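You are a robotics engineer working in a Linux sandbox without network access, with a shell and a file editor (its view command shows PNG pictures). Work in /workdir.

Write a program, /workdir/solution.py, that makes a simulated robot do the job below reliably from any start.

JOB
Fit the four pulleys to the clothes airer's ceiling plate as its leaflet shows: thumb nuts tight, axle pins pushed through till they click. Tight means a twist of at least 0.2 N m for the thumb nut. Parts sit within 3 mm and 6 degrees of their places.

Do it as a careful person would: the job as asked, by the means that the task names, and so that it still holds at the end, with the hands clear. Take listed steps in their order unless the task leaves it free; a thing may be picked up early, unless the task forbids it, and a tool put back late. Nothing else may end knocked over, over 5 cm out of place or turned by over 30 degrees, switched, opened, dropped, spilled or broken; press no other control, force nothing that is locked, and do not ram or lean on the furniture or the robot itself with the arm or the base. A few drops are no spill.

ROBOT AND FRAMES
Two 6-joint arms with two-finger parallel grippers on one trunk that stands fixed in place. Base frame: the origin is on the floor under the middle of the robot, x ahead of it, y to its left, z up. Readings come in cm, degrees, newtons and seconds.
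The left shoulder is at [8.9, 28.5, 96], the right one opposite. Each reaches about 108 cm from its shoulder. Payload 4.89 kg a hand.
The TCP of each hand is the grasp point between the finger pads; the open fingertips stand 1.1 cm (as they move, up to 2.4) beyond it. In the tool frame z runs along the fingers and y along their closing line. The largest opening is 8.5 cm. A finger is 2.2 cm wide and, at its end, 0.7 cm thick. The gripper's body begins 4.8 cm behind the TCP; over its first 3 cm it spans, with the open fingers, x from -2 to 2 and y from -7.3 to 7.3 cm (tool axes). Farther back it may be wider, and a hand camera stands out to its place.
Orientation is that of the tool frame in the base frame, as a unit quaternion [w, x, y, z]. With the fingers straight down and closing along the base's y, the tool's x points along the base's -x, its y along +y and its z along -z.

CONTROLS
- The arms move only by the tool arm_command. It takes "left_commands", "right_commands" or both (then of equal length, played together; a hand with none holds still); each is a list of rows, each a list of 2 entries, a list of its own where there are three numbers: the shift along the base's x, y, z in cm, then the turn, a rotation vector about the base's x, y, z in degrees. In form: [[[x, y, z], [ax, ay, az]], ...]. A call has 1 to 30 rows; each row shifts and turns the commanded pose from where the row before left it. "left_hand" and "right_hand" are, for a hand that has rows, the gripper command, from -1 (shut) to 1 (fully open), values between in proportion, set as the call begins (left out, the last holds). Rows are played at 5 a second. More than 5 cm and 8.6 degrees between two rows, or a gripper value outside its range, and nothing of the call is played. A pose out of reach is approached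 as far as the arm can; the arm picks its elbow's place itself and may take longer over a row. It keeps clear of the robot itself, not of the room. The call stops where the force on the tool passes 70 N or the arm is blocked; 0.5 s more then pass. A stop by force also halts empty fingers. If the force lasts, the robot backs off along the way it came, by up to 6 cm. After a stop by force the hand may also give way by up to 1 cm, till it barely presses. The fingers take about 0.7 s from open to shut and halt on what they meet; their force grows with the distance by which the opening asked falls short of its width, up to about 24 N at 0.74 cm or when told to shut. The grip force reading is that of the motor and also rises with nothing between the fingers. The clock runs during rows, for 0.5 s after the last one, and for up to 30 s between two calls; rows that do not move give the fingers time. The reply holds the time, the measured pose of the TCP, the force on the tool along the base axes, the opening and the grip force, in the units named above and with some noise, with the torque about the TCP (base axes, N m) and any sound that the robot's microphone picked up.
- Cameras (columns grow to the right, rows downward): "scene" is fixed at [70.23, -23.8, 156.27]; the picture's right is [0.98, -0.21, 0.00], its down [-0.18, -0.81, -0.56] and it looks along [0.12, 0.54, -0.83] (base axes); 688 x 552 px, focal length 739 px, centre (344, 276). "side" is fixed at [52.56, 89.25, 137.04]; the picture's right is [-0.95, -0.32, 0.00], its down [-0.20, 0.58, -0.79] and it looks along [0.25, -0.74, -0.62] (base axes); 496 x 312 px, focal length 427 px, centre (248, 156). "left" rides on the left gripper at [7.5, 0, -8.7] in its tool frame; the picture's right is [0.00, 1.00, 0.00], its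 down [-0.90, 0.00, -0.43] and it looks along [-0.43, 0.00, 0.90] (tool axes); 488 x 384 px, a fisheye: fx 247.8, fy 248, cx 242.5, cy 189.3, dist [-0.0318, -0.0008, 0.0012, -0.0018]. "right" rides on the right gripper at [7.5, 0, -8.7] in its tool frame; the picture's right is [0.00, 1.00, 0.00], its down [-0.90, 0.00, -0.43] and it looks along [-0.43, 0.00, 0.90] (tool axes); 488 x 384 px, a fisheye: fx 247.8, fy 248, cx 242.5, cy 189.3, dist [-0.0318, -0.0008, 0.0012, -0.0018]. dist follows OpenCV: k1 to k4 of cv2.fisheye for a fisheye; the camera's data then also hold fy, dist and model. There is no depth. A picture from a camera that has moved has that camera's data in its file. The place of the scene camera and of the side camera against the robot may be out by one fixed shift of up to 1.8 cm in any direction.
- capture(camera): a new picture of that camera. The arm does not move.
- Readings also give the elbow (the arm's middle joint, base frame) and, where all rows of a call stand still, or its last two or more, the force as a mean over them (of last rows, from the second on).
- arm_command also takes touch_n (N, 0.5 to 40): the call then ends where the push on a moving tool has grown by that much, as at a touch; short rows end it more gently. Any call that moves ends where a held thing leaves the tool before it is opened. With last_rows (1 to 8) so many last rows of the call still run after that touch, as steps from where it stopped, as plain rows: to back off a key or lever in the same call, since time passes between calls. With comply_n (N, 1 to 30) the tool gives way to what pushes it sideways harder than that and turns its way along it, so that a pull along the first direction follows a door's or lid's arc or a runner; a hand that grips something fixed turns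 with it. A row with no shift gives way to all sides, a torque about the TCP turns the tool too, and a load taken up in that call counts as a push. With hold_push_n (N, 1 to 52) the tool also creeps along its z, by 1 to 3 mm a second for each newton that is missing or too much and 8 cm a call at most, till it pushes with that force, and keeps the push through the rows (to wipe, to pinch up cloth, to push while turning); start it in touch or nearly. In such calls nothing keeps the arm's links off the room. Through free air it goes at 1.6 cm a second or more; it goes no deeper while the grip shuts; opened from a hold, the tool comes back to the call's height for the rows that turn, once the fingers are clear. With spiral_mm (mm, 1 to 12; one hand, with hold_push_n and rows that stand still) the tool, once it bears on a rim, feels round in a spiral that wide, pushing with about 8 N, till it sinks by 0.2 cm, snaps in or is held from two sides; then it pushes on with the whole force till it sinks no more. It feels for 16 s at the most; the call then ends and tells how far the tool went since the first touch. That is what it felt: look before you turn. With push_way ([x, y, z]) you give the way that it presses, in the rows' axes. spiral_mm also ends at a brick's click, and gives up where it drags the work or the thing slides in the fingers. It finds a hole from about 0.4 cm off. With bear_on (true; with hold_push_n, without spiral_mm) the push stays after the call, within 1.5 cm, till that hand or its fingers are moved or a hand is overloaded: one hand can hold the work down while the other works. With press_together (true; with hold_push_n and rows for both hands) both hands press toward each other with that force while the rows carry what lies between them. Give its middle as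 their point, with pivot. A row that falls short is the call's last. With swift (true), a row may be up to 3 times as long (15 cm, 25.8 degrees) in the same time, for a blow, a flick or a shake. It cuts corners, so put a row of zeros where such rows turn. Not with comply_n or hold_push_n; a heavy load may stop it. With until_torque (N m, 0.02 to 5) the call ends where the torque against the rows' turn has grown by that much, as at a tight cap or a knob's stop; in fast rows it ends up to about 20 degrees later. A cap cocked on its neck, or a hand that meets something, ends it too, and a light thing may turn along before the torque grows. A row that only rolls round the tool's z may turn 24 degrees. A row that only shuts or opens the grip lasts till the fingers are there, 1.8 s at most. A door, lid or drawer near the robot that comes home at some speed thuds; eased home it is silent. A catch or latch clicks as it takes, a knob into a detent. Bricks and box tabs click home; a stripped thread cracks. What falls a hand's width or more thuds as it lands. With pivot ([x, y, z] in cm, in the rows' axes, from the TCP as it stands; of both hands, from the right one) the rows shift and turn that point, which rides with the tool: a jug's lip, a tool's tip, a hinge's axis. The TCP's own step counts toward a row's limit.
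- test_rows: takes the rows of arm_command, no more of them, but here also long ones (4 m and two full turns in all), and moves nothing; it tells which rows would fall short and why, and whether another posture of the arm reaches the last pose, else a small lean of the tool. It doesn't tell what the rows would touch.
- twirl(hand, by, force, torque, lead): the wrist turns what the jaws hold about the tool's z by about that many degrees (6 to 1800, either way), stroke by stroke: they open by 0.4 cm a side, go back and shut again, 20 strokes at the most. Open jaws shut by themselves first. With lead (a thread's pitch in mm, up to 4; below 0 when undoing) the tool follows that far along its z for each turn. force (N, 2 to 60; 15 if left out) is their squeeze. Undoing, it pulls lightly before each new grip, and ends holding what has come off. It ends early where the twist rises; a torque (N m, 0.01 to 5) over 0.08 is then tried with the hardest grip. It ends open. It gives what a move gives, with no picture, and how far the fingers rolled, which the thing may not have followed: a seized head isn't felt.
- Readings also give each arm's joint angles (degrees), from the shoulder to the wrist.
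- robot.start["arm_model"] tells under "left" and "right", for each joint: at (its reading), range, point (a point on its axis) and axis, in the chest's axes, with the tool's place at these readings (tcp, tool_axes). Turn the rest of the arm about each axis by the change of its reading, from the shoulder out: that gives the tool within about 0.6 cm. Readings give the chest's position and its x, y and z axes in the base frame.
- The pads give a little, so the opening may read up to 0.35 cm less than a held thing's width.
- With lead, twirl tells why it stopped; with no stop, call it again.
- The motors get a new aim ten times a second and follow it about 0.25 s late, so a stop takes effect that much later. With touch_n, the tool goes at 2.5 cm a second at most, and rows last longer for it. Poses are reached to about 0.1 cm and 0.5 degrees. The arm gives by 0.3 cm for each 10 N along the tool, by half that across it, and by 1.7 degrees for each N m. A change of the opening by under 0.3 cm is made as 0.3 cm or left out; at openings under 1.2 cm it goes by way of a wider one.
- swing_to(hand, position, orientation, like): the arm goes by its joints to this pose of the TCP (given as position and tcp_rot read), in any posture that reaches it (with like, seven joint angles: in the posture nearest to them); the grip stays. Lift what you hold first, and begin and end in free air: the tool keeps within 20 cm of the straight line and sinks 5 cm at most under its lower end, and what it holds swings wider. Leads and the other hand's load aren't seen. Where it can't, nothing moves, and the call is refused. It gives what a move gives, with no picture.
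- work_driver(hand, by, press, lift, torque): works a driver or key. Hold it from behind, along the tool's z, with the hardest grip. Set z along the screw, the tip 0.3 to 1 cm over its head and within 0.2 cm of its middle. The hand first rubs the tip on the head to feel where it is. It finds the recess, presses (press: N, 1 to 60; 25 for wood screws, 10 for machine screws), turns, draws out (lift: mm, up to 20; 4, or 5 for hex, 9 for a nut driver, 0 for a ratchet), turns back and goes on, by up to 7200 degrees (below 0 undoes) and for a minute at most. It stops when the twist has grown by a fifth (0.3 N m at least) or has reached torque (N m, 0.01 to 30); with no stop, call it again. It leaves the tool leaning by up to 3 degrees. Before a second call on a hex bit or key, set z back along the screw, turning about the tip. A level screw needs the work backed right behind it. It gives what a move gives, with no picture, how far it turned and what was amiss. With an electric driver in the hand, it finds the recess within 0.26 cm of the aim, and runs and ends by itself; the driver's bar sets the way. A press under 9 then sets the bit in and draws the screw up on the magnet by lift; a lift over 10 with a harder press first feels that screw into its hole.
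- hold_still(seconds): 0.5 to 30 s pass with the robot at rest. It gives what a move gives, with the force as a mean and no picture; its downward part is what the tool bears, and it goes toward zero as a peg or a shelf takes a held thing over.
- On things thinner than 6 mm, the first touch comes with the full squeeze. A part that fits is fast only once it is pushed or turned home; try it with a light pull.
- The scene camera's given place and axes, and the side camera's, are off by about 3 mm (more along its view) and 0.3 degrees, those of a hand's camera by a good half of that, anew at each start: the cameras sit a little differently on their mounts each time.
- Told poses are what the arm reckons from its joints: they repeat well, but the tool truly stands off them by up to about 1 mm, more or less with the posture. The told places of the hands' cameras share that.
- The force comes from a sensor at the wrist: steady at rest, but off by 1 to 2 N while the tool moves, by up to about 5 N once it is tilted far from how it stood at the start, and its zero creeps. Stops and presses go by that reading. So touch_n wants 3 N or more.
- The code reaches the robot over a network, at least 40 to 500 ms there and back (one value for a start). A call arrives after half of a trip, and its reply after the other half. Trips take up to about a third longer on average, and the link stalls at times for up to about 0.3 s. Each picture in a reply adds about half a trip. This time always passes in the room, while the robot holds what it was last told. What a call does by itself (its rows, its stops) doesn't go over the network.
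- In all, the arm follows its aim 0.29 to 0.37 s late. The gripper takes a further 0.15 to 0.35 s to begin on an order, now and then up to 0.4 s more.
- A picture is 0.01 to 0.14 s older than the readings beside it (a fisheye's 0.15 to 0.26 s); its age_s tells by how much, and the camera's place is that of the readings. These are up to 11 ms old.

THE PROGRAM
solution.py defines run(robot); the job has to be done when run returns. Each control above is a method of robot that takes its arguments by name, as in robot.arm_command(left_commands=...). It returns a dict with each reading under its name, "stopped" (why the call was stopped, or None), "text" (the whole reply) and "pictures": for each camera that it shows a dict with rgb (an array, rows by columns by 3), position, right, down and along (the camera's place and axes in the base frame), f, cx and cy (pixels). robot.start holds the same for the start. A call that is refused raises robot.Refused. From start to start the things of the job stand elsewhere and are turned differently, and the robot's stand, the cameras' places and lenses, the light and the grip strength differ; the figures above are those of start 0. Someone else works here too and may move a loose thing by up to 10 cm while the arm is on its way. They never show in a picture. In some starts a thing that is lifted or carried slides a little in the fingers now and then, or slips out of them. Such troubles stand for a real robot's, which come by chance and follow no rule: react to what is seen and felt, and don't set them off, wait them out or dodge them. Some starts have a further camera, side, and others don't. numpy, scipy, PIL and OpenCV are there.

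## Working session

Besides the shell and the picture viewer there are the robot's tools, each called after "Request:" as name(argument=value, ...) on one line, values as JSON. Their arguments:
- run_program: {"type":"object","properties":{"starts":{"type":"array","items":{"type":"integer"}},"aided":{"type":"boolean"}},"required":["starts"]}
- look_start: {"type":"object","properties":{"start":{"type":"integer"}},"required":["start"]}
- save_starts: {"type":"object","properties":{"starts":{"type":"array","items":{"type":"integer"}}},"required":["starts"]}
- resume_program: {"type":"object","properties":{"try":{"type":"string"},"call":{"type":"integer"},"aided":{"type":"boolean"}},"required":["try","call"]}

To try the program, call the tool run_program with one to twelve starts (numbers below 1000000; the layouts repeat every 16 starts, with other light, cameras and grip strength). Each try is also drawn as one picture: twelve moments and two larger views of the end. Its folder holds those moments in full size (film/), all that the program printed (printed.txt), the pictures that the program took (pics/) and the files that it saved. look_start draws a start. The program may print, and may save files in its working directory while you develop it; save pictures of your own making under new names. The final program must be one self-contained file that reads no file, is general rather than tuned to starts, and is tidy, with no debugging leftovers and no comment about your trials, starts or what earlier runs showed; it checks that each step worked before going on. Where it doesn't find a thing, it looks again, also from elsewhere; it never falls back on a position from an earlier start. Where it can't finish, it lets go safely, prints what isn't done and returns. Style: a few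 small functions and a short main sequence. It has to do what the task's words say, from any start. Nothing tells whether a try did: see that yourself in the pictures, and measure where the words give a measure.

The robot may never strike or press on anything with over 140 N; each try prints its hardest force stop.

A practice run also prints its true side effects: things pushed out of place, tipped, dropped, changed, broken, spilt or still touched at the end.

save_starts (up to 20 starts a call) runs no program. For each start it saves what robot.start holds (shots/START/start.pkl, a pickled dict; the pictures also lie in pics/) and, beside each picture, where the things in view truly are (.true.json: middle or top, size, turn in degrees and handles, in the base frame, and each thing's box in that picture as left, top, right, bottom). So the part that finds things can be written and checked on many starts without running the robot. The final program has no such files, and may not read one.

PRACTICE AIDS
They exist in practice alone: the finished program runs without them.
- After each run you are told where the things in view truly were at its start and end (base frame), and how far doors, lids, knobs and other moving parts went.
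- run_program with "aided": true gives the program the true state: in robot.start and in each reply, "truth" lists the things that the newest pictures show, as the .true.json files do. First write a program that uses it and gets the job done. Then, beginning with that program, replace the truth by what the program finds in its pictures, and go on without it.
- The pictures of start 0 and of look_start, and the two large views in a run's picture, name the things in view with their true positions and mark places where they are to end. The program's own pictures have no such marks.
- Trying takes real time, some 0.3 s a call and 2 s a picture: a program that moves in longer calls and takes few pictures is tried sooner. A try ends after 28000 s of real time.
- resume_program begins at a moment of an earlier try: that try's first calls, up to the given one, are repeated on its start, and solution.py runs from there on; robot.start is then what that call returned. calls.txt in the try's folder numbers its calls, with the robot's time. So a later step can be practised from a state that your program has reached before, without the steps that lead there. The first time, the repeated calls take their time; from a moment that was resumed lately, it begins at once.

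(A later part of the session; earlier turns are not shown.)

```bash
cd /workdir; ls; wc -l src/*; cat build.sh; cat src/g_job.py
```

```text
build.sh
dev
pics
resume.sh
runs
shots
solution.py
src
src_old19
src_old20
start0
v
   62 src/a_geom.py
  223 src/b_shapes.py
  212 src/c_vision.py
  152 src/d_arm.py
  215 src/e_bench.py
  240 src/f_handle.py
  276 src/g_job.py
   61 src/z_dev.py
 1441 total
#!/bin/sh
# dev: with logging; final: without
cd /workdir/src
if [ "$1" = final ]; then cat [a-g]_*.py | grep -v '  # dev$' > ../solution.py; else cat [a-g]_*.py z_dev.py $2 > ../solution.py; fi
python -m pyflakes ../solution.py 2>/dev/null; python -c "import ast;ast.parse(open('/workdir/solution.py').read())"


# ---------------------------------------------------------------- the steps of the leaflet

def hover(arm, bench, station, height):
    """Hold the part over its place, and see the plate and the part anew from there."""
    for _ in range(3):
        carry(arm, bench, raised(bench.home(arm.load.part, station), height))
        view = arm.look()
        if bench.find_plate(view) < 1:
            return check_held(arm, view)
    raise Setback("the plate does not stay in its place")


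def put_on(left, right, bench, part, station):
    """Put a yoke, a nut or a wheel in its place from above."""
    goal = bench.home(part, station)
    approach, slack = {YOKE: (1.9, 0.25), NUT: (1.1, 0.25), WHEEL: (3.0, 0.6)}[part]
    take(left, bench, *look_closely(left, bench, part, supply(left, right, bench, part, goal), goal))
    hover(left, bench, station, approach + 1.2)
    target = bench.home(part, station) @ inv(left.load.held)
    require(any(lower(left, frame(aside) @ target, approach) < slack for aside in asides(Z, X)),
            f"the {part.name} did not go down into its place")
    bench.lost = at(bench.home(part, station), part.middle)
    let_go(left, left.load.opening())
    view = left.look()
    bench.find_plate(view)
    seen, quality = refine([view], part.outline, bench.home(part, station), [0.3, 0.3, 0, 0, 0, 2])
    log('placed', part.name, at(inv(bench.home(part, station)) @ seen), quality)  # dev
    truth(left, part, None, 'placed', bench.home(part, station))  # dev
    require(quality > 0.35, f"the {part.name} is not in its place")
    bench.fitted.add((part, station))
    bench.lost = None


def require_fitted(bench, part, station, there):
    if not there:
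        bench.fitted.remove((part, station))
        bench.lost = at(bench.home(part, station), part.middle)
        raise Setback(f"the {part.name} is missing from its place")


def over_nut(bench, station, yaw):
    """The tool's pose for turning a nut, with the fingertips clear of the yoke's foot."""
    return frame(at(bench.station(station), [4.6, 0, 2.9]), attitude(bench.skew() + yaw))


def pinch_nut(arm, bench, station):
    """Grip the nut. Gives the shift after which the hand no longer drags the plate sideways."""
    unloaded = arm.read("ft_force")
    require_fitted(bench, NUT, station, arm.grip(0) > 1.5)
    log('  pinch', at(arm.pose()), arm.read('ft_force') - unloaded, arm.read('width'))  # dev
    return arm.give((arm.read("ft_force") - unloaded) * [1, 1, 0])


def reach_down(arm, pose, opening):
    arm.aim(raised(pose, 2), opening)
    arm.shift(-2 * Z, step=0.5, touch_n=6)
    require(arm.pose()[2, 3] - pose[2, 3] < 0.3, "the fingers met something on their way down")


def roll(arm, angle, per_row, shift=0 * Z, opening=None, **options):
    """Roll the wrist. A new opening gets three rows to itself first."""
    count = int(abs(angle) / per_row) + 1
    rows = [(0 * Z, 0 * Z)] * (3 * (opening is not None)) + [(shift / count, angle / count * Z)] * count
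    return arm.play(rows, opening, **options)


def run_down(arm, bench, station):
    """Spin the nut clockwise down its stud till it stops, and stops again at once in a new grip."""
    def wrist():
        return arm.read("joint angles")[-1]

    arm.go(raised(over_nut(bench, station, 0), 5), 3.7)
    bench.find_plate(arm.look())
    pose = raised(over_nut(bench, station, 0), 0.15)
    roll(arm, 72 - wrist(), 23)
    reach_down(arm, frame(at(pose), arm.pose()[:3, :3]), 3.7)
    roll(arm, 90, 23, pinch_nut(arm, bench, station), 3.7)
    turned, free = 0, True
    for _ in range(16):
        start, was_free = wrist(), free
        sink = -(0.1 + 0.05 * (turned == 0)) * Z
        free = roll(arm, -start - 162, 23 if turned < 1800 and free else 10,
                    pinch_nut(arm, bench, station) + sink, until_torque=0.1)
        stroke = start - wrist()
        turned += stroke
        log('  stroke', turned, free, at(arm.pose()), arm.read('ft_force'), arm.read('ft_torque'))  # dev
        if not free and not was_free and stroke < 45:
            let_go(arm, 3.7)
            truth(arm, NUT, None, 'run down', bench.home(NUT, station))  # dev
            return
        roll(arm, 162 - wrist(), 23, -sink if free else (pose[2, 3] - arm.pose()[2, 3]) * Z, 3.7)
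    raise Setback("the thumb nut does not run down")


def screw_on(left, right, bench, station):
    if (NUT, station) not in bench.fitted:
        put_on(left, right, bench, NUT, station)
    run_down(left, bench, station)


def hold_plate(watcher, arm, bench, post):
    """Press the plate down with the shut fingers, leaning away from the other hand."""
    if arm.post == post:
        return
    park(arm)
    watcher.go(raised(over_nut(bench, STATIONS[0], -30), 8))
    bench.find_plate(watcher.look())
    (x, left, bearing), poses = post, []
    for yaw, pitch in ((bearing, 30), (bearing, 35), (bearing - 20, 35), (bearing - 35, 35)):
        rotation = turn((bench.skew() + yaw) * Z) @ turn(-pitch * Y) @ DOWN
        poses.append(frame(bench.along(x, left) - rotation @ [1.1, 0, 2.37], rotation))
    pose = next((pose for pose in poses if arm.reaches(pose)), poses[-1])
    arm.go(raised(pose, 7), 0)
    arm.aim(raised(pose, 0.8))
    unloaded = arm.read("ft_force")
    arm.shift(-1.3 * Z, step=0.25, touch_n=5)
    log('hold', at(arm.pose()) - at(pose), arm.read('ft_force') - unloaded)  # dev
    require(abs(arm.pose()[2, 3] - pose[2, 3]) < 0.4, "the right hand did not come down on the plate")
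    for push in (20, 40, 40, 40):
        arm.shift(arm.give(arm.read("ft_force") - unloaded - push * Z), step=0.25)
    log('  hold', at(arm.pose()) - at(pose), arm.read('ft_force') - unloaded)  # dev
    arm.post = post


def tighten(left, right, bench, station):
    """Twist the nut tight and a little on, with the camera turned away from the holding hand."""
    hold_plate(left, right, bench, (-3.3, -14.9, 90))
    left.go(raised(over_nut(bench, station, -75), 5), 3.7)
    bench.find_plate(left.look())
    for twist in (0.32, 0.3, 0.27, 0.25):
        reach_down(left, over_nut(bench, station, -75), 3.7)
        left.shift(pinch_nut(left, bench, station))
        tight = not roll(left, -30, 4, until_torque=twist)
        log('  twist', twist, tight, yaw_and_lean(left.pose())[0] - bench.skew() + 75, left.read('ft_force'), left.read('grasp_force'))  # dev
        roll(left, -10 * tight, 4)
        let_go(left, 3.7)
        if tight:
            truth(left, NUT, None, 'twisted', bench.home(NUT, station))  # dev
            return
    raise Setback("the thumb nut does not get tight")


def astride(bench, station, gap):
    """The tool's pose with one finger on the far cheek and the other `gap` from it, at the axle."""
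    yoke = bench.station(station)
    rotation = yoke[:3, :3] @ turn(-8 * Y) @ turn(-90 * np.sign(yoke[0, 0]) * Z) @ DOWN
    return frame(at(yoke, [1.05 - gap / 2, 0, 2.95]) - 2.2 * rotation[:, 2], rotation)


def see_yoke(arm, bench, station):
    arm.go(raised(astride(bench, station, 4.8), 5), 5.7)
    bench.find_plate(arm.look())


def before_cheek(bench, station):
    """The pin's pose drawn back clear of the cheek, and rolled away from the right hand."""
    return bench.home(PIN, station) @ frame(-3.1 * X, turn(-20 * np.sign(bench.plate[0, 0]) * X))


def push_pin(arm, start, home):
    """Push the pin toward its catch, giving way sideways. Tells whether it got there."""
    arm.aim(start @ inv(arm.load.held))
    axis, unloaded = home[:3, 0], arm.read("ft_force")
    for _ in range(16):
        force, short = arm.read("ft_force") - unloaded, (at(home) - at(arm.pose() @ arm.load.held)) @ axis
        log('  pin', short, force @ home[:3, :3], at(inv(home) @ arm.pose() @ arm.load.held))  # dev
        if short < 0.9 or -force @ axis > (13 if short > 1.15 else 7):
            break
        arm.shift(0.25 * axis + 0.7 * arm.give(force - force @ axis * axis), step=0.13)
    arm.shift(arm.give(force))
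    return short < 1.25


def insert_pin(arm, bench, station, pose):
    """Put a pin through the cheeks and the wheel as far as its catch."""
    see_yoke(arm, bench, station)
    home, place, arm.heard_click = bench.home(PIN, station), before_cheek(bench, station), False
    arm.shift(3 * Z)
    take(arm, bench, *look_closely(arm, bench, PIN, pose, place))
    carry(arm, bench, raised(place @ frame(-0.8 * X), 1))
    check_held(arm, arm.look())
    if not any(push_pin(arm, frame(aside) @ place, home) for aside in asides(home[:3, 0], Z)):
        arm.go(place @ frame(-X) @ inv(arm.load.held))
        raise Setback("the axle pin did not go through")
    arm.load, bench.lost = None, None
    bench.fitted.add((PIN, station))
    arm.grip(2.4)
    arm.shift(-5 * arm.pose()[:3, 2])
    truth(arm, PIN, None, 'inserted', bench.home(PIN, station))  # dev


def click_pin(arm, bench, station):
    """Squeeze the pin home between one finger on its head and one on the far cheek. That finger
    may end on the pin's tip instead; then the click has to tell."""
    see_yoke(arm, bench, station)
    reach_down(arm, astride(bench, station, 4.8), 5.7)
    for before, gap, opening in ((4.8, 4.5, 4.5), (4.5, 4.0, 4.0), (4.0, 3.7, 0), (3.7, 3.6, 0)):
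        shift = at(astride(bench, station, gap)) - at(astride(bench, station, before))
        arm.play([(shift / 2, 0 * Z)] * 2 + [(0 * Z, 0 * Z)], opening)
        log('  squeeze', arm.read('width'), arm.read('grasp_force'), arm.read('ft_force'))  # dev
    width = arm.read("width")
    let_go(arm, 5.2)
    truth(arm, PIN, None, 'clicked', bench.home(PIN, station))  # dev
    require_fitted(bench, PIN, station, width > 2.7)
    require(width < (3.75 if arm.heard_click else 3.5), "the axle pin did not click home")


def fit_pin(left, right, bench, station):
    post = (3.5, -7.2, 65) if station > 0 else (3.3, -14.9, 90)
    if (PIN, station) not in bench.fitted:
        pose = supply(left, right, bench, PIN, before_cheek(bench, station))
        hold_plate(left, right, bench, post)
        insert_pin(left, bench, station, pose)
    hold_plate(left, right, bench, post)
    click_pin(left, bench, station)


# ---------------------------------------------------------------- main sequence

def draw_back(left, right, bench):
    """Put back what the hands hold, or note where it fell, and take them clear."""
    for arm in (left, right):
        try:
            if arm.load:
                bench.lost = at(arm.pose() @ arm.load.held, arm.load.part.middle)
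                if not arm.slipped():
                    set_down(arm, bench, arm.load.tool @ arm.load.held)
        except Setback:
            bench.lost = at(arm.pose(), FINGER * Z)
        if arm.pose()[2, 3] < BENCH[2] + 16 and not arm.post:
            let_go(arm, max(arm.read("width"), arm.load.width if arm.load else 0) + 1.2)
        arm.load = None
    park(right)


def leaflet():
    """The steps in their order: what each is called, its function and what that is told."""
    yield "find the plate and the parts", survey
    for number, station in enumerate(STATIONS, 1):
        yield f"set yoke {number}", put_on, YOKE, station
    for number, station in enumerate(STATIONS, 1):
        yield f"screw thumb nut {number} on", screw_on, station
    for number, station in enumerate(STATIONS, 1):
        yield f"tighten thumb nut {number}", tighten, station
    yield "free the plate", draw_back
    for number, station in enumerate(STATIONS, 1):
        yield f"set wheel {number}", put_on, WHEEL, station
    for number, station in enumerate(STATIONS, 1):
        yield f"fit axle pin {number}", fit_pin, station


def run(robot):
    dev_start(robot)  # dev
    left, right, bench = Arm(robot, "left"), Arm(robot, "right"), Bench()
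    steps, setbacks = list(leaflet()), 0
    steps = dev_resume(steps, left, right, bench)  # dev
    while steps and setbacks < 5:
        name, step, *arguments = steps[0]
        dev_step(steps, left, right, bench)  # dev
        try:
            if setbacks:
                draw_back(left, right, bench)
            step(left, right, bench, *arguments)
            steps, setbacks = steps[1:], 0
        except (Setback, robot.Refused) as setback:
            print(f"While trying to {name}: {setback}.")
            log('SETBACK', name, setback)  # dev
            setbacks += 1
    with suppress(Setback, robot.Refused):
        draw_back(left, right, bench)
        park(left)
    if steps:
        print("Not done:", ", ".join(step[0] for step in steps))
    dev_end(robot)  # dev
```

```bash
cd /workdir; cat src/f_handle.py src/d_arm.py
```

```text
# ---------------------------------------------------------------- fetching and carrying

class Grip(NamedTuple):
    part: Part
    tool: np.ndarray   # the hand's pose as it takes the part
    held: np.ndarray   # the part's pose in the hand
    width: float

    def opening(self):
        return self.width + 1.2

    def fingers(self, tool):
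        return at(tool, hand_points(self.opening()))


def tool_turns(arm, part, pose, steepest):
    """Ways for the hand to stand to a part, as (the part's frame, rotation), the most upright first."""
    outward, ways = unit((at(pose) - arm.pivots[0]) * [1, 1, 0]), []
    for spin, side in product(part.spins, (1, -1)):
        facing = spun(pose, spin)
        across = side * facing[:3, 1]
        ahead = unit(np.cross(across, Z))
        for pitch in range(-steepest, min(steepest, 30) + 1, 5) if abs(across[2]) < 0.5 else ():
            rotation = np.c_[-ahead, across, np.cross(across, ahead)] @ turn(-pitch * Y)
            cost = abs(pitch) + 80 * abs(across[2]) - 2 * ahead @ outward - 0.1 * side
            ways.append((cost + (part is YOKE) * norm(spin) / 2, facing, rotation))
    return [way[1:] for way in sorted(ways, key=lambda way: way[0])]


def grips(arm, bench, part, pose, steepest, useful=lambda grip: True):
    """The useful grips with which the hand gets at a part."""
    for facing, rotation in tool_turns(arm, part, pose, steepest):
        pinch = at(facing, part.pinch)
        body = (at(pose, part.hull) - pinch) @ rotation
        width = np.ptp(body[norm(body[:, ::2], axis=1) < 1.6, 1])
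        for depth, offset in product((0.6, 0.35), (0, 0.6, -0.6)):
            tool = frame(pinch, rotation) @ frame((offset, 0, depth - FINGER))
            grip = Grip(part, tool, inv(tool) @ (pose if part is YOKE else facing), width)
            points = grip.fingers(tool)
            if (useful(grip) and points[:, 2].min() > bench.level() + 0.15
                    and min(bench.room(points).min(), distance(part.solids, pose, points).min()) > 0.15):
                if arm.reaches(tool):
                    yield grip
                break


def can_put(arm, bench, grip, place):
    tool = place @ inv(grip.held)
    return tool[2, 2] < -0.45 and bench.room(grip.fingers(tool)).min() > 0.1 and arm.reaches(tool)


def plan_grip(arm, bench, part, pose, goal=None):
    """A grip with which the arm gets a level part to the goal, or None."""
    def upright(grip):
        return (grip.tool @ grip.held)[2, 2] > 0.999

    steepest = 60 if goal is None else 0 if part is PIN else 30
    return next((grip for grip in grips(arm, bench, part, pose, steepest, upright)
                 if goal is None or can_put(arm, bench, grip, goal)), None)


def look_closely(arm, bench, part, pose, goal=None):
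    """Look from above till the part is seen where the hand waits. Gives its pose and a grip."""
    for _ in range(4):
        grip = plan_grip(arm, bench, part, pose, goal)
        require(grip, f"the {part.name} is out of reach")
        arm.go(raised(grip.tool, 7), 7)
        bench.forget(part, pose)
        seen = [new for new in bench.spot([arm.look()], part, at(pose), 3 if part.rack else 12)
                if all(norm(at(new) - at(other)) > 1.5 for other in bench.loose[part])]
        require(seen, f"the {part.name} is gone")
        before, pose = pose, min(seen, key=lambda new: norm(at(new) - at(pose)))
        bench.remember(part, pose)
        if norm(at(pose) - at(before)) < 1 and alike(part, before, pose, 8):
            grip = plan_grip(arm, bench, part, pose, goal)
            require(grip, f"the {part.name} is out of reach")
            return pose, grip
    raise Setback(f"the {part.name} does not stay in its place")


def take(arm, bench, pose, grip):
    part, fingers = grip.part, grip.tool[:3, 2]
    bench.forget(part, pose)
    if norm((raised(grip.tool, 7) - arm.pose())[:3] * [8, 8, 8, 1]) > 2.5:
        arm.go(raised(grip.tool @ frame(-3 * Z), 6))
    arm.aim(grip.tool @ frame(-3 * Z), grip.opening())
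    arm.shift(3 * fingers, step=0.5, touch_n=6)
    log('take', part.name, at(grip.tool), *yaw_and_lean(grip.tool), at(arm.pose()) - at(grip.tool), arm.read('ft_force'))  # dev
    require((at(grip.tool) - at(arm.pose())) @ fingers < 0.3, f"the fingers met something beside the {part.name}")
    width = arm.grip(0)
    log('  width', width, grip.width)  # dev
    require(abs(width - grip.width) < 0.45, f"the fingers missed the {part.name}")
    held = inv(arm.pose()) @ grip.tool @ grip.held
    held[1, 3] = grip.held[1, 3]
    arm.load = grip._replace(held=held, width=width)
    truth(arm, part, held, 'gripped')  # dev
    arm.shift(2 * Z, step=1)


def carry(arm, bench, place):
    """Bring the held part to the pose, no higher than the things on the way call for."""
    grip = arm.load
    poses, heights = arm.path(place @ inv(grip.held), 2), np.arange(0, 10, 0.5)
    points = np.vstack([at(grip.held, grip.part.hull), hand_points(grip.width)[::3]])
    swept = np.array([at(pose, points) for pose in poses])
    needs = np.full(len(poses), heights[-1])
    for height in heights[::-1]:
        needs[(needs <= height + 0.5) & (bench.room(swept + height * Z).min(1) > 1)] = height
    apart = np.clip(abs(np.arange(len(poses)) - np.arange(len(poses))[:, None]) - 1, 0, None)
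    lifts = (needs - 1.5 * apart).max(1)
    log('carry', ' '.join(f'{lift:.0f}' for lift in lifts))  # dev
    arm.follow([raised(poses[0], height) for height in np.arange(0, lifts[0], 2)]
               + [raised(pose, lift) for pose, lift in zip(poses, lifts)]
               + [raised(poses[-1], height) for height in np.arange(0, lifts[-1], 2)[::-1]])


def check_held(arm, view):
    """Correct the part's pose in the hand by the view."""
    part, held, view.gap = arm.load.part, arm.load.held, arm.load.width
    require(not arm.slipped(), f"the {part.name} slipped out")
    pose, quality = refine([view], part.outline, arm.pose() @ held, [0.2, 0.1, 0, 0, 0, 0.3])
    log('held', part.name, at(inv(arm.pose() @ held) @ pose), quality)  # dev
    truth(arm, part, held, 'held')  # dev
    if quality > 0.5:
        arm.load = arm.load._replace(held=inv(arm.pose()) @ pose)


def asides(way, first):
    """Small shifts across the way by which a hole is sought."""
    return [0 * Z] + [0.16 * turn(angle * way) @ first for angle in (0, 180, 60, 240, 120, 300)]


def lower(arm, target, height):
    """Lower what the hand holds onto its seat, giving way sideways. Tells how far short it stays."""
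    arm.aim(raised(target, height))
    unloaded, stalls = arm.read("ft_force"), 0
    arm.shift(-(height + 0.15) * Z, step=0.25, touch_n=4)
    for _ in range(20):
        force, short = arm.read("ft_force") - unloaded, arm.pose()[2, 3] - target[2, 3]
        log('  lower', at(arm.pose()) - at(target), force, bool(arm.reply['stopped']))  # dev
        stalls += force[2] > 2.5
        if short < 0.12 or stalls == 4:
            break
        arm.shift(arm.give(force - 6 * Z))
    return short


def let_go(arm, opening):
    arm.load = None
    arm.grip(opening)
    arm.shift(7 * Z, step=2.5)


def set_down(arm, bench, place):
    carry(arm, bench, raised(place, 1.5))
    arm.shift(-1.6 * Z, step=0.25, touch_n=3)
    bench.lost = at(place, arm.load.part.middle)
    let_go(arm, arm.load.opening())


def park(arm):
    arm.post = None
    if norm(at(arm.pose()) - at(PARKED[arm.hand])) > 2:
        arm.shift(8 * Z, step=2)
        arm.go(PARKED[arm.hand])


def free_places(left, bench, part, pose, goal):
    """Free places that the left hand reaches with ease, as level frames, the nearest first."""
    steps = sorted(np.array(list(product(range(-40, 41, 2), range(-40, 41, 2), [0]))), key=norm)
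    points = np.r_[at(pose)[:2], bench.level()] + np.array(steps)
    points = points[(bench.beyond(points) < 0) & (bench.gaps(points + 0.2 * Z) > 2.9)]
    for point, yaw in product(points, (0, 45, -45, 90, -90, 135, -135, 180)):
        place = frame(point, turn((heading(goal) + yaw) * Z))
        body = at(place, part.hull * [1, 1, 0] + 0.2 * Z)
        if (bench.gaps(body).min() > 1.6 and bench.beyond(body).max() < 2.5
                and left.reaches(frame(point + 3 * Z, turn(-15 * Y) @ DOWN))):
            yield place


def plan_move(arm, bench, part, pose, places):
    """A grip and a place for a part: upright, or else in a lie that it can be righted from."""
    def lying(grip, lie):
        """The part's pose over the origin, a little raised if the fingers need that."""
        rest = part.resting(0 * Z, turn(lie))
        return raised(rest, np.clip(0.15 - grip.fingers(rest @ inv(grip.held))[:, 2].min(), 0, 9))

    def useful(grip):
        rest = lying(grip, lie)
        tool = rest @ inv(grip.held)
        return tool[2, 2] < -0.45 and abs(tool[2, 1]) < 0.2 and at(rest, part.hull)[:, 2].min() < 0.5

    for lie in part.lies[:1] if bench.lost is None else part.lies:
        for grip in islice(grips(arm, bench, part, pose, 60, useful), 12):
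            for place in places:
                if can_put(arm, bench, grip, place @ lying(grip, lie)):
                    return grip, place @ lying(grip, lie)
    return None


def move_aside(left, right, bench, part, pose, goal):
    """Stand a part where the left hand can take it well. Gives the pose that it was put in."""
    places = list(islice(free_places(left, bench, part, pose, goal), 200))
    arm = next((arm for arm in (left, right) if plan_move(arm, bench, part, pose, places)), None)
    require(arm, f"the {part.name} cannot be got at")
    park(right if arm is left else left)
    if bench.lost is None:
        pose, _ = look_closely(arm, bench, part, pose)
    move = plan_move(arm, bench, part, pose, places)
    require(move, f"the {part.name} cannot be got at")
    log('move', arm.hand, at(pose), pose[2, :3], 'to', at(move[1]), move[1][2, :3], *yaw_and_lean(move[1] @ inv(move[0].held)))  # dev
    take(arm, bench, pose, move[0])
    set_down(arm, bench, move[1])
    arm.shift(5 * Z)
    park(right)
    return move[1]


def supply(left, right, bench, part, goal):
    """See to it that a part lies so that the left hand can bring it to the goal. Gives its pose."""
    for _ in range(6):
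        if bench.lost is not None:
            park(right)
            pose = find_lost(left, bench, part)
            bench.settle(part, pose)
        if bench.lost is not None:
            move_aside(left, right, bench, part, pose, goal)
            continue
        if not bench.loose[part]:
            park(right)
            bench.count(look_around(left, LOOKOUTS, 6), part)
            require(bench.loose[part], f"no loose {part.name} is to be found")
        poses = sorted(bench.loose[part], key=lambda pose: norm(at(pose) - at(goal)))
        for pose in poses:
            if plan_grip(left, bench, part, pose, goal):
                return pose
        bench.settle(part, move_aside(left, right, bench, part, poses[0], goal))
    raise Setback(f"the {part.name} does not come to lie as it should")

# ---------------------------------------------------------------- arms

FINGER = 2.3   # how far the fingertips stand beyond the TCP
PARKED = {"left": frame((55, 40, 100), DOWN), "right": frame((38, -26, 100), DOWN)}


class Setback(Exception):
    """A step did not work out and has to be begun again."""


def require(condition, complaint):
    if not condition:
        raise Setback(complaint)


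def attitude(yaw, lean=(0, 0, 0)):
    """The tool pointing down, turned by yaw about the vertical and then tipped by `lean`."""
    return turn(lean) @ turn(yaw * Z) @ DOWN


def yaw_and_lean(pose):
    fingers = pose[:3, 2]
    lean = unit(np.cross(-Z, fingers)) * np.degrees(np.arccos(np.clip(-fingers[2], -1, 1)))
    return heading(turn(-lean) @ pose[:3, :3] @ DOWN), lean


def hand_points(opening):
    """Points on the fingers, the gripper's body, the wrist and the camera, in the tool's frame."""
    fingers = [(x, side * (opening / 2 + y), z) for x in np.linspace(-1.1, 1.1, 5) for side in (-1, 1)
               for y, z in ((0, FINGER), (0.7, FINGER), (0, 1.5), (0.7, 1.5), (0, 0.7), (0.8, 0.7),
                            (0, -0.3), (1.2, -0.3), (2.2, -1.7), (3.2, -3.2))]
    body = product((-2, 2), np.linspace(-7.3, 7.3, 9), (-4.8, -7.8))
    wrist = product((-4, 4), (-4, 0, 4), (-12, -16, -20))
    camera = product((5.5, 9.5), (-2, 2), (-8, -11))
    return np.array([*fingers, *body, *wrist, *camera])


class Arm:
    def __init__(self, robot, hand):
        self.robot, self.hand, self.reply = robot, hand, robot.start
        self.mount = np.zeros(6)
        self.load = None   # the Grip on the part that it holds
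        self.post = None   # where it holds the plate down
        self.heard_click = False
        model, joints = robot.start["arm_model"][hand], [0, 1, 3, 4, 5, 6]
        chest = frame(robot.start["chest position"], np.transpose(robot.start["chest axes"]))
        self.rest, self.ranges = (np.array(model[key])[joints] for key in ("at", "range"))
        self.pivots = at(chest, model["point"])[joints]
        self.axes = unit(np.array(model["axis"])[joints] @ chest[:3, :3].T)
        self.rest_pose = chest @ frame(model["tcp"], np.transpose(model["tool_axes"]))

    def read(self, name):
        return np.array(self.reply[f"{self.hand}_{name}"])

    def pose(self):
        w, *xyz = self.read("tcp_rot")
        return frame(self.read("position"), Rotation.from_quat([*xyz, w]).as_matrix())

    def joints_for(self, target):
        """Joint angles that reach the pose, or None."""
        angles = self.rest.astype(float)
        for _ in range(16):
            chain, pivots, axes = np.eye(4), [], []
            for pivot, axis, angle in zip(self.pivots, self.axes, angles - self.rest):
                pivots.append(at(chain, pivot))
                axes.append(chain[:3, :3] @ axis)
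                chain = chain @ frame(pivot, turn(angle * axis)) @ frame(-pivot)
            tool = chain @ self.rest_pose
            miss = np.r_[at(target) - at(tool), 0.35 * turn_of((target @ inv(tool))[:3, :3])]
            if norm(miss) < 0.02:
                return np.r_[angles[:5], wrap(angles[5])]
            gains = np.vstack([np.cross(axes, at(tool) - pivots).T, 20 * np.transpose(axes)])
            step = np.degrees(np.linalg.solve(gains.T @ gains + 0.3 * np.eye(6), gains.T @ miss))
            angles += step * min(1, 25 / abs(step[:5]).max())
            angles[2] = max(angles[2], 2)
        return None

    def reaches(self, target, headroom=7):
        """Whether the arm gets to the pose and straight above it, with the elbow still bent."""
        for height in (0, headroom):
            angles = self.joints_for(raised(target, height))
            if angles is None or angles[2] < 16 or (abs(angles - self.ranges.mean(1))
                                                    > np.ptp(self.ranges, axis=1) / 2 - 2).any():
                return False
        return True

    def unwound(self, yaw, angles):
        """The yaw plus the whole turns with which the wrist joint stands at its angle."""
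        return yaw + 360 * round((angles[[0, -1]] @ self.axes[[0, -1], 2] - yaw) / 360)

    def play(self, rows, opening=None, **options):
        """Play rows of (shift, turn). Tells whether they ran to their end."""
        if opening is not None:
            options[f"{self.hand}_hand"] = float(np.clip(opening / 4.25 - 1, -1, 1))
        for first in range(0, len(rows), 30):
            options[f"{self.hand}_commands"] = np.array(rows[first:first + 30], float).tolist()
            self.reply = self.robot.arm_command(**options)
            self.heard_click |= "snap" in self.reply["text"]
            if self.reply["stopped"]:
                require(not self.slipped(), "the part slipped out of the fingers")
                return False
        return True

    def slipped(self):
        lost = "left the tool" in (self.reply["stopped"] or "")
        return self.load is not None and (lost or abs(self.read("width") - self.load.width) > 0.45)

    def shift(self, way, step=4.5, **options):
        count = int(norm(way) / step) + 1
        return self.play([(way / count, 0 * Z)] * count, **options)

    def grip(self, opening):
        self.play([(0 * Z, 0 * Z)] * 2, opening)
        return float(self.read("width"))

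    def path(self, target, step=4.5):
        """Poses on the straight way to the target, a row apart."""
        start, angles = self.pose(), self.joints_for(target)
        require(angles is not None, "a pose is out of reach")
        (yaw0, lean0), (yaw1, lean1) = yaw_and_lean(start), yaw_and_lean(target)
        yaw0, yaw1 = self.unwound(yaw0, self.read("joint angles")), self.unwound(yaw1, angles)
        length, angle = norm(at(target) - at(start)), abs(yaw1 - yaw0) + norm(lean1 - lean0)
        knots = np.linspace([*at(start), yaw0, *lean0], [*at(target), yaw1, *lean1],
                            int(max(length / step, angle / 8.4)) + 2)
        return [frame(knot[:3], attitude(knot[3], knot[4:])) for knot in knots]

    def follow(self, poses, opening=None):
        rows = [(at(b) - at(a), turn_of((b @ inv(a))[:3, :3])) for a, b in zip(poses, poses[1:])]
        require(self.play(rows + [(0 * Z, 0 * Z)], opening), "the arm was stopped on its way")
        require(norm(at(self.pose()) - at(poses[-1])) < 1, "the arm fell short")

    def go(self, target, opening=None):
        self.follow(self.path(target), opening)

    def aim(self, target, opening=None):
        """Go to the pose and take out what the arm then still stands off."""
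        for _ in range(3):
            self.go(target, opening)
            miss, opening = inv(target) @ self.pose(), None
            if norm(at(miss)) < 0.06 and norm(turn_of(miss[:3, :3])) < 0.4:
                break

    def give(self, force):
        """How far the arm gives under a force on the tool."""
        fingers = self.pose()[:3, 2]
        return 0.028 * force + 0.012 * (force @ fingers) * fingers

    def look(self):
        picture = self.robot.capture(camera=self.hand)["pictures"][self.hand]
        return View(picture, 0 if self.load else float(self.read("width")), self.mount)
```

```bash
cd /workdir; cat src/e_bench.py src/z_dev.py; cat dev/exp2.py; cat resume.sh
```

```text
# ---------------------------------------------------------------- the things on the bench

BENCH = np.array([80.0, 22.0, 72.0])   # rough middle of the area that is searched
LOOKOUTS = [((-8, 14, 24), 0, 0), ((8, 8, 20), 0, 15), ((8, -12, 20), -15, 25), ((-4, -8, 23), 0, 5),
            ((-12, -14, 20), -20, 0), ((-14, 4, 18), 0, 0), ((6, 18, 18), 0, 10), ((2, -2, 16), 0, 15)]


def alike(part, a, b, angle):
    """Whether two poses of a part head the same way to within the angle."""
    return not part.period or abs(wrap(heading(a) - heading(b), part.period)) < angle


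class Bench:
    """Where the plate and the parts were last seen."""

    def __init__(self):
        self.plate = None
        self.loose = {part: [] for part in PARTS}   # poses of those that lie ready to be taken
        self.laid_out = {}                          # their poses at the beginning
        self.fitted = set()                         # of (part, station)
        self.lost = None                            # near where a part lies that has to be found again

    def level(self):
        return self.plate[2, 3] + PLATE.low[2]

    def skew(self):
        return wrap(heading(self.plate), 180)

    def along(self, x, left, z=0.0):
        """A point of the plate: x toward the studs, `left` toward the robot's left."""
        return at(self.plate, [x, left * np.sign(self.plate[1, 1]), z])

    def station(self, left):
        return frame(self.along(-2.25, left), self.plate[:3, :3])

    def home(self, part, left):
        pose = self.station(left) @ frame(part.home)
        return pose if part.period == 360 else frame(at(pose), turn(wrap(heading(pose), 180) * Z))

    def known(self, part):
        return self.loose[part] + [self.home(kind, left) for kind, left in self.fitted if kind is part]

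    def forget(self, part, pose):
        self.loose[part] = [other for other in self.loose[part] if other is not pose]
        self.lost = at(pose, part.middle)

    def remember(self, part, pose):
        self.loose[part].append(pose)
        self.lost = None

    def gaps(self, points):
        """How far the points are from the plate, the racks and the parts."""
        things = [([PLATE], self.plate)] + [([STUD], self.station(left)) for left in STATIONS]
        for part in PARTS:
            things += [(part.solids, pose) for pose in self.known(part)]
            things += [([part.rack], pose) for pose in self.laid_out[part] if part.rack]
        flat = points.reshape(-1, 3)
        gaps, low = np.full(len(flat), 3.0), flat[:, 2] < self.level() + 8
        for solids, pose in things:
            near = low & (abs(flat - at(pose)) < (20 if solids[0] is PLATE else 10)).all(1)
            gaps[near] = np.minimum(gaps[near], distance(solids, pose, flat[near]))
        return gaps.reshape(points.shape[:-1])

    def beyond(self, points, *more):
        """How far the points lie outside the area over which the job's things were spread."""
        spread = [at(self.plate, [x, y, 0]) for x in (-4.5, 4.5) for y in (-15.5, 15.5)]
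        spread += [at(pose, part.middle) for part in PARTS for pose in self.laid_out[part]]
        sides = ConvexHull([point[:2] for point in spread + list(more)]).equations
        return (points[..., :2] @ sides[:, :2].T + sides[:, 2]).max(-1)

    def room(self, points):
        """How far the points are from everything; outside the area, things may stand ever higher."""
        more = [Z, 40 * Y, -40 * Y] + ([] if self.lost is None else [self.lost])
        top = self.level() + 1.5 * np.clip(self.beyond(points, *more) - 6, 0, None)
        return np.minimum(points[..., 2] - top, self.gaps(points))

    def settle(self, part, pose):
        """List a part as ready if it stands as it should, in its rack or free on the bench."""
        level = part.resting(np.r_[at(pose)[:2], self.level()], turn(heading(pose) * Z))
        ready = abs(pose[2, 3] - level[2, 3]) < 0.35 and self.gaps(at(level, part.hull)).min() > 0.2
        for place in self.laid_out[part] if part.rack else []:
            if norm(at(place) - at(pose)) < 0.6 and alike(part, place, pose, 15):
                level[2, 3], ready = place[2, 3], True
        if ready and (abs(pose[2, 0]) < 0.2 if part.rack else pose[2, 2] > 0.96):
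            self.remember(part, level)

    def find_plate(self, view):
        """Bring the plate's pose up to date. Tells how far it has moved."""
        before, freedom = self.plate, [0.5, 0.5, 0, 0, 0, 2]
        pose, quality = refine([view], plate_outline, before, freedom)
        if quality < 0.7:
            yaws = heading(before) + np.arange(-60, 60, 2)
            pose = scan(view, plate_outline, at(before), 14, yaws, 0.3)[0][1]
            pose, quality = refine([view], plate_outline, pose, freedom, windows=(8, 4, 2))
        log('plate', at(pose), heading(pose), quality)  # dev
        require(quality > 0.55, "the plate is not to be seen")
        self.plate = pose
        return max(norm(at(pose, end * Y) - at(before, end * Y)) for end in (-11, 11))

    def spot(self, views, part, centre, reach):
        """Poses of level parts of one kind at the height of `centre`, the clearest first."""
        yaws = np.arange(-part.period / 2, part.period / 2 + 1, 10)
        matches, poses = [], []
        for view in views:
            for score, pose in scan(view, part.outline, centre, reach, yaws, 0.2, 8):
                if score > 0.35:
                    score, pose = scan(view, part.outline, at(pose), 1, yaws, 0.2)[0]
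                    window = np.clip(80 / norm(view.eye - at(pose)), 2.5, 5)
                    pose, quality = refine([view], part.outline, pose, [0.5, 0.5, 0, 0, 0, 8],
                                           windows=(window, 2.5, 2))
                    matches.append((score + quality, pose))
        taken = [at(self.home(part, left), part.middle) for left in STATIONS]
        for merit, pose in sorted(matches, key=lambda match: -match[0]):
            if merit > part.merits[0] and all(norm(at(pose, part.middle) - place) > 2.4 for place in taken):
                taken.append(at(pose, part.middle))
                poses.append(pose)
                log('  spot', part.name, at(pose), heading(pose), merit)  # dev
        return poses

    def count(self, views, part):
        """List the loose parts of one kind; those in a rack lie in a row."""
        def in_row(a, b):
            along, across = abs(at(inv(a) @ b))[[0, 1] if part is WHEEL else [1, 0]]
            return along < 17 and across < 0.6 + 0.1 * along and alike(part, a, b, 15)

        poses = self.spot(views, part, np.r_[BENCH[:2], self.level() + part.height], 36)
        if part.rack:
            poses = max(([b for b in poses if in_row(a, b)][:4] for a in poses), key=len, default=[])
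        self.loose[part] = poses[:4 - sum(kind is part for kind, _ in self.fitted)]


def look_around(arm, lookouts, scatter=0):
    """Views from the lookouts, or from up to `scatter` beside them."""
    views = []
    for offset, yaw, pitch in lookouts:
        x, y, spin = np.random.default_rng().uniform(-scatter, scatter, 3)
        pose = frame(BENCH + offset + [x, y, 0], turn((yaw + 4 * spin) * Z) @ turn(-pitch * Y) @ DOWN)
        if not scatter or arm.reaches(pose, 0):
            arm.go(pose, 8.5)
            views.append(arm.look())
    return views


def calibrate(arm, bench, views):
    """Find the plate, and with it how the hand's camera sits and which side the studs are on."""
    yaws, centre = np.arange(-90, 90, 3), BENCH - PLATE.low[2] * Z
    matches = [(*scan(view, plate_outline, centre, 25, yaws, 0.4)[0], view) for view in views]
    _, plate, view = max(matches, key=lambda match: match[0])
    plate, quality = refine([view], plate_outline, plate, [1, 1, 2, 0, 0, 3], windows=(6, 3, 2))
    require(quality > 0.7, "the plate is not to be seen")
    close = []
    for offset, yaw, pitch in (((0, -8, 7), 70, 0), ((0, 0, 7), 0, 22), ((0, 8, 7), -70, 0),
                               ((2, 0, 12), 0, 0)):
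        arm.go(plate @ frame(offset, turn(yaw * Z) @ turn(-pitch * Y) @ DOWN))
        close.append(arm.look())
    plate, quality = refine(close, plate_outline, plate, [1, 1, 1, 0, 0, 2], arm.mount, (6, 3, 2, 2))
    require(quality > 0.85, "the plate has moved")
    studs = np.array([[2.35 + x, left + y, z] for left in STATIONS for z in (0, 0.7, 1.4)
                      for x in (-0.3, 0, 0.3) for y in (-0.3, 0, 0.3)])
    ways = [plate, spun(plate, 180 * Z)]
    contrast = [close[-1].sample(GREY, close[-1].pixels(at(way, studs))).reshape(4, -1).std(1).sum()
                for way in ways]
    bench.plate = ways[int(np.argmax(contrast))]
    log('calibrated', at(bench.plate), heading(bench.plate), quality, arm.mount, np.array(contrast))  # dev
    for view in views:
        view.correct(arm.mount)


def survey(left, right, bench):
    right.go(PARKED["right"], 0)
    views = look_around(left, LOOKOUTS[:4])
    calibrate(left, bench, views)
    for part in PARTS:
        bench.count(views, part)
        if len(bench.loose[part]) < 4:
            views += look_around(left, LOOKOUTS[len(views):])
            bench.count(views, part)
        bench.laid_out[part] = list(bench.loose[part])
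        log('survey', part.name, len(bench.loose[part]))  # dev


def close_views(arm, bench, point):
    """Views of a point of the bench from three sides."""
    outward, views = np.degrees(np.arctan2(*(point - arm.pivots[0])[1::-1])), []
    for yaw in (-55, 0, 55):
        for lean in (0, 10, 20, 30):
            rotation = attitude(outward + yaw, turn(outward * Z) @ (-lean * Y)) @ turn(-20 * Y)
            pose = frame(np.r_[point[:2], bench.level()], rotation) @ frame((-2.5, 0, -11))
            if arm.reaches(pose, 0) and bench.room(at(pose, hand_points(8.5))).min() > 1:
                arm.go(pose, 8.5)
                views.append(arm.look())
                break
    return views


def find_lost(arm, bench, part):
    """Search outward from where a part was lost, and look twice at what is found."""
    def look(centre, reach, merit):
        ticks = np.arange(-reach, reach, 0.3)
        seeds = np.array(list(product(ticks, ticks, (0.6, 1.4, 2.2)))) + np.r_[centre[:2], bench.level()]
        seeds, views = seeds[bench.gaps(seeds) > 0], close_views(arm, bench, centre)
        others = [at(pose, part.middle) for pose in bench.known(part)]
        score, pose = search(views, part, seeds, bench.level(), others) if views and len(seeds) else (0, 0)
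        log('search', part.name, centre, reach, len(views), score, *([at(pose, part.middle), pose[2, :3]] if score else []))  # dev
        return pose if score > merit else None

    steps = sorted(np.array(list(product(range(-3, 4), range(-3, 4), [0]))) * 13.0, key=norm)
    for centre in bench.lost + np.array(steps):
        pose = look(centre, 8, 0.85 * part.merits[1]) if bench.beyond(centre, bench.lost) < 8 else None
        if pose is not None and (pose := look(at(pose, part.middle), 2.5, part.merits[1])) is not None:
            bench.lost = at(pose, part.middle)
            return pose
    raise Setback(f"a {part.name} is not to be found")


# DEV-ONLY
DEV = {}
np.set_printoptions(suppress=True, linewidth=200, precision=2)
def log(*a):
    t = DEV.get('time', 0)
    s = ' '.join(f'{x:.2f}' if isinstance(x, (float, np.floating)) else str(x)[:110] for x in a)
    with open('log.txt', 'a') as f: f.write(f"{t:7.1f} #{DEV.get('n', 0):4d} {s}\n")
    if a[0] == 'SETBACK': DEV['set'].append(f"{t:.0f} {s[8:70]}")
def dev_start(robot):
    DEV.update(robot=robot, n=0, set=[], truth=None)
    for name in ('arm_command', 'capture'):
        def wrapped(f=getattr(robot, name), **k):
            r = f(**k); DEV['n'] += 1; DEV['time'] = r.get('time', DEV.get('time', 0))
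            if r.get('truth') is not None and 'pictures' in r and r['pictures']: DEV['truth'] = r['truth']
            t = r.get('text', '')
            if 'heard' in t: log('   HEARD', t.split('heard')[1].split('\n')[0][:60])
            if r.get('stopped') and 'as was asked' not in r['stopped'] and 'amount asked' not in r['stopped']: log('   STOPPED', r['stopped'][:110], r['stopped'][110:220])
            return r
        setattr(robot, name, wrapped)
def dev_end(robot):
    print('END', DEV['time'])
def truth(arm, part, held, tag, home=None):
    if 'truth' not in DEV['robot'].start: return
    if tag not in ('held', 'placed', 'hover'): DEV['robot'].capture(camera=arm.hand)
    T = DEV['truth']; T = T['things'] if isinstance(T, dict) else T
    ref = arm.pose() @ held if home is None else home
    off = {YOKE: [2.475, 0, 1.7], PIN: [1.37, 0, 0]}.get(part, [0, 0, 0])
    c = [t for t in T if part.name in t['name']]
    if not c: return log('   TRUE', tag, 'none')
    t = min(c, key=lambda t: norm(at(ref, off) - t['centre']))
    log('   TRUE', tag, part.name, at(inv(ref), t['centre']) - off, 'yaw', t['yaw'] if part is NUT else wrap(t['yaw'] + 90 - heading(ref), 180), 'tilt', t['tilt'], t['foot_top_z'])

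import pickle, base64
RESUME = None
NAMED = {p.name: p for p in PARTS}
def dev_step(steps, left, right, bench):
    b = dict(bench.__dict__)
    for k in ('loose', 'laid_out'): b[k] = {p.name: x for p, x in b[k].items()}
    b['fitted'] = [(p.name, s) for p, s in b['fitted']]
    load = left.load and (left.load.part.name, *left.load[1:])
    state = dict(left=len(steps), n=DEV['n'], mounts=(left.mount, right.mount), bench=b, post=right.post, load=load)
    DEV.setdefault('states', {})[DEV['n']] = pickle.dumps(state)
    pickle.dump(DEV['states'], open('states.pkl', 'wb'))
    log('STEP', steps[0][0])
def dev_load(state, bench):
    b = state['bench']
    for k in ('loose', 'laid_out'): b[k] = {NAMED[p]: x for p, x in b[k].items()}
    b['fitted'] = {(NAMED[p], s) for p, s in b['fitted']}
    bench.__dict__.update(b)
def dev_resume(steps, left, right, bench):
    if not RESUME: return steps
    state = pickle.loads(base64.b64decode(RESUME))
    left.mount[:], right.mount[:] = state['mounts']
    DEV['n'], right.post = state['n'], state['post']
    dev_load(state, bench)
    if state['load']:
        left.load = Grip(NAMED[state['load'][0]], *state['load'][1:])
        draw_back(left, right, bench)
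    return steps[-state['left']:][:COUNT]

# experiment: one station; torque readings; aim errors; dropped parts
import random as _r
ST = _r.choice(STATIONS)
def torque_test(left, right, bench, station):
    hold_plate(left, right, bench, (-3.3, -14.9, 90))
    left.go(raised(over_nut(bench, station, -75), 5), 3.7)
    bench.find_plate(left.look())
    tz = lambda: float(left.read('ft_torque')[2])
    for mode in ('plain', 'steps', 'fast', 'twirl'):
        reach_down(left, over_nut(bench, station, -75), 3.7)
        t0 = tz()
        left.shift(pinch_nut(left, bench, station))
        out = [t0, tz()]
        if mode == 'plain':
            s = roll(left, -30, 4, until_torque=0.3); out += [float(s), tz()]
            roll(left, -10, 4); out.append(tz())
        if mode == 'steps':
            for _ in range(6):
                roll(left, -3.9, 4); out.append(tz())
        if mode == 'fast':
            roll(left, -30, 16); out.append(tz())
        if mode == 'twirl':
            left.reply = left.robot.twirl(hand='left', by=30, torque=0.22, force=60)
            for l in left.reply['text'].split('\n'):
                if not l.startswith(('left_', 'right_', 'chest')): log('     ', l[:110], l[110:220], l[220:330])
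        else:
            for _ in range(2):
                left.play([(0*Z, 0*Z)]); out.append(tz())
            log('keys', [k for k in left.reply if not k.startswith('right')][:9], [k for k in left.reply if not k.startswith('right')][9:]) if mode == 'plain' else 0
        log('TORQUE', mode, left.read('grasp_force'), np.array(out))
        let_go(left, 3.7)
        truth(left, NUT, None, 'twisted', bench.home(NUT, station))
def leaflet():
    yield "find the plate and the parts", survey
    yield "set yoke 1", put_on, YOKE, ST
    yield "screw thumb nut 1 on", screw_on, ST
    yield "tighten thumb nut 1", torque_test, ST
    yield "free the plate", draw_back
    yield "set wheel 1", put_on, WHEEL, ST
    yield "fit axle pin 1", fit_pin, ST
_asides = asides
def asides(way, first):
    e = 0.2 * turn(_r.uniform(0, 360) * way) @ first
    log('INJECT aim error', e)
    return [a + e for a in _asides(way, first)]
_follow, DROP = Arm.follow, {_r.choice([WHEEL, PIN]), PIN}
def follow(self, poses, opening=None):
    if self.load and self.load.part in DROP and len(poses) > 5:
        DROP.remove(self.load.part)
        _follow(self, poses[:_r.randint(2, len(poses))])
        log('INJECT drop', self.load.part.name, at(self.pose() @ self.load.held, self.load.part.middle))
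        load, self.load = self.load, None
        self.grip(load.width + 0.7); self.shift(3 * Z); self.grip(0); self.load = load
        raise Setback('the part slipped out of the fingers (injected)')
    _follow(self, poses, opening)
Arm.follow = follow
#!/bin/sh
# resume.sh RUN CALL COUNT [extra.py]: build a dev program that goes on from that step
cd /workdir
python - "$@" <<'PY'
import sys,pickle,base64
st=pickle.load(open(f'runs/{sys.argv[1]}/states.pkl','rb'))[int(sys.argv[2])]
open('src/zz_resume.txt','w').write(f"\nRESUME = {base64.b64encode(st)!r}\nCOUNT = {sys.argv[3]}\n"+(open(sys.argv[4]).read() if len(sys.argv)>4 else ''))
PY
./build.sh dev zz_resume.txt
```

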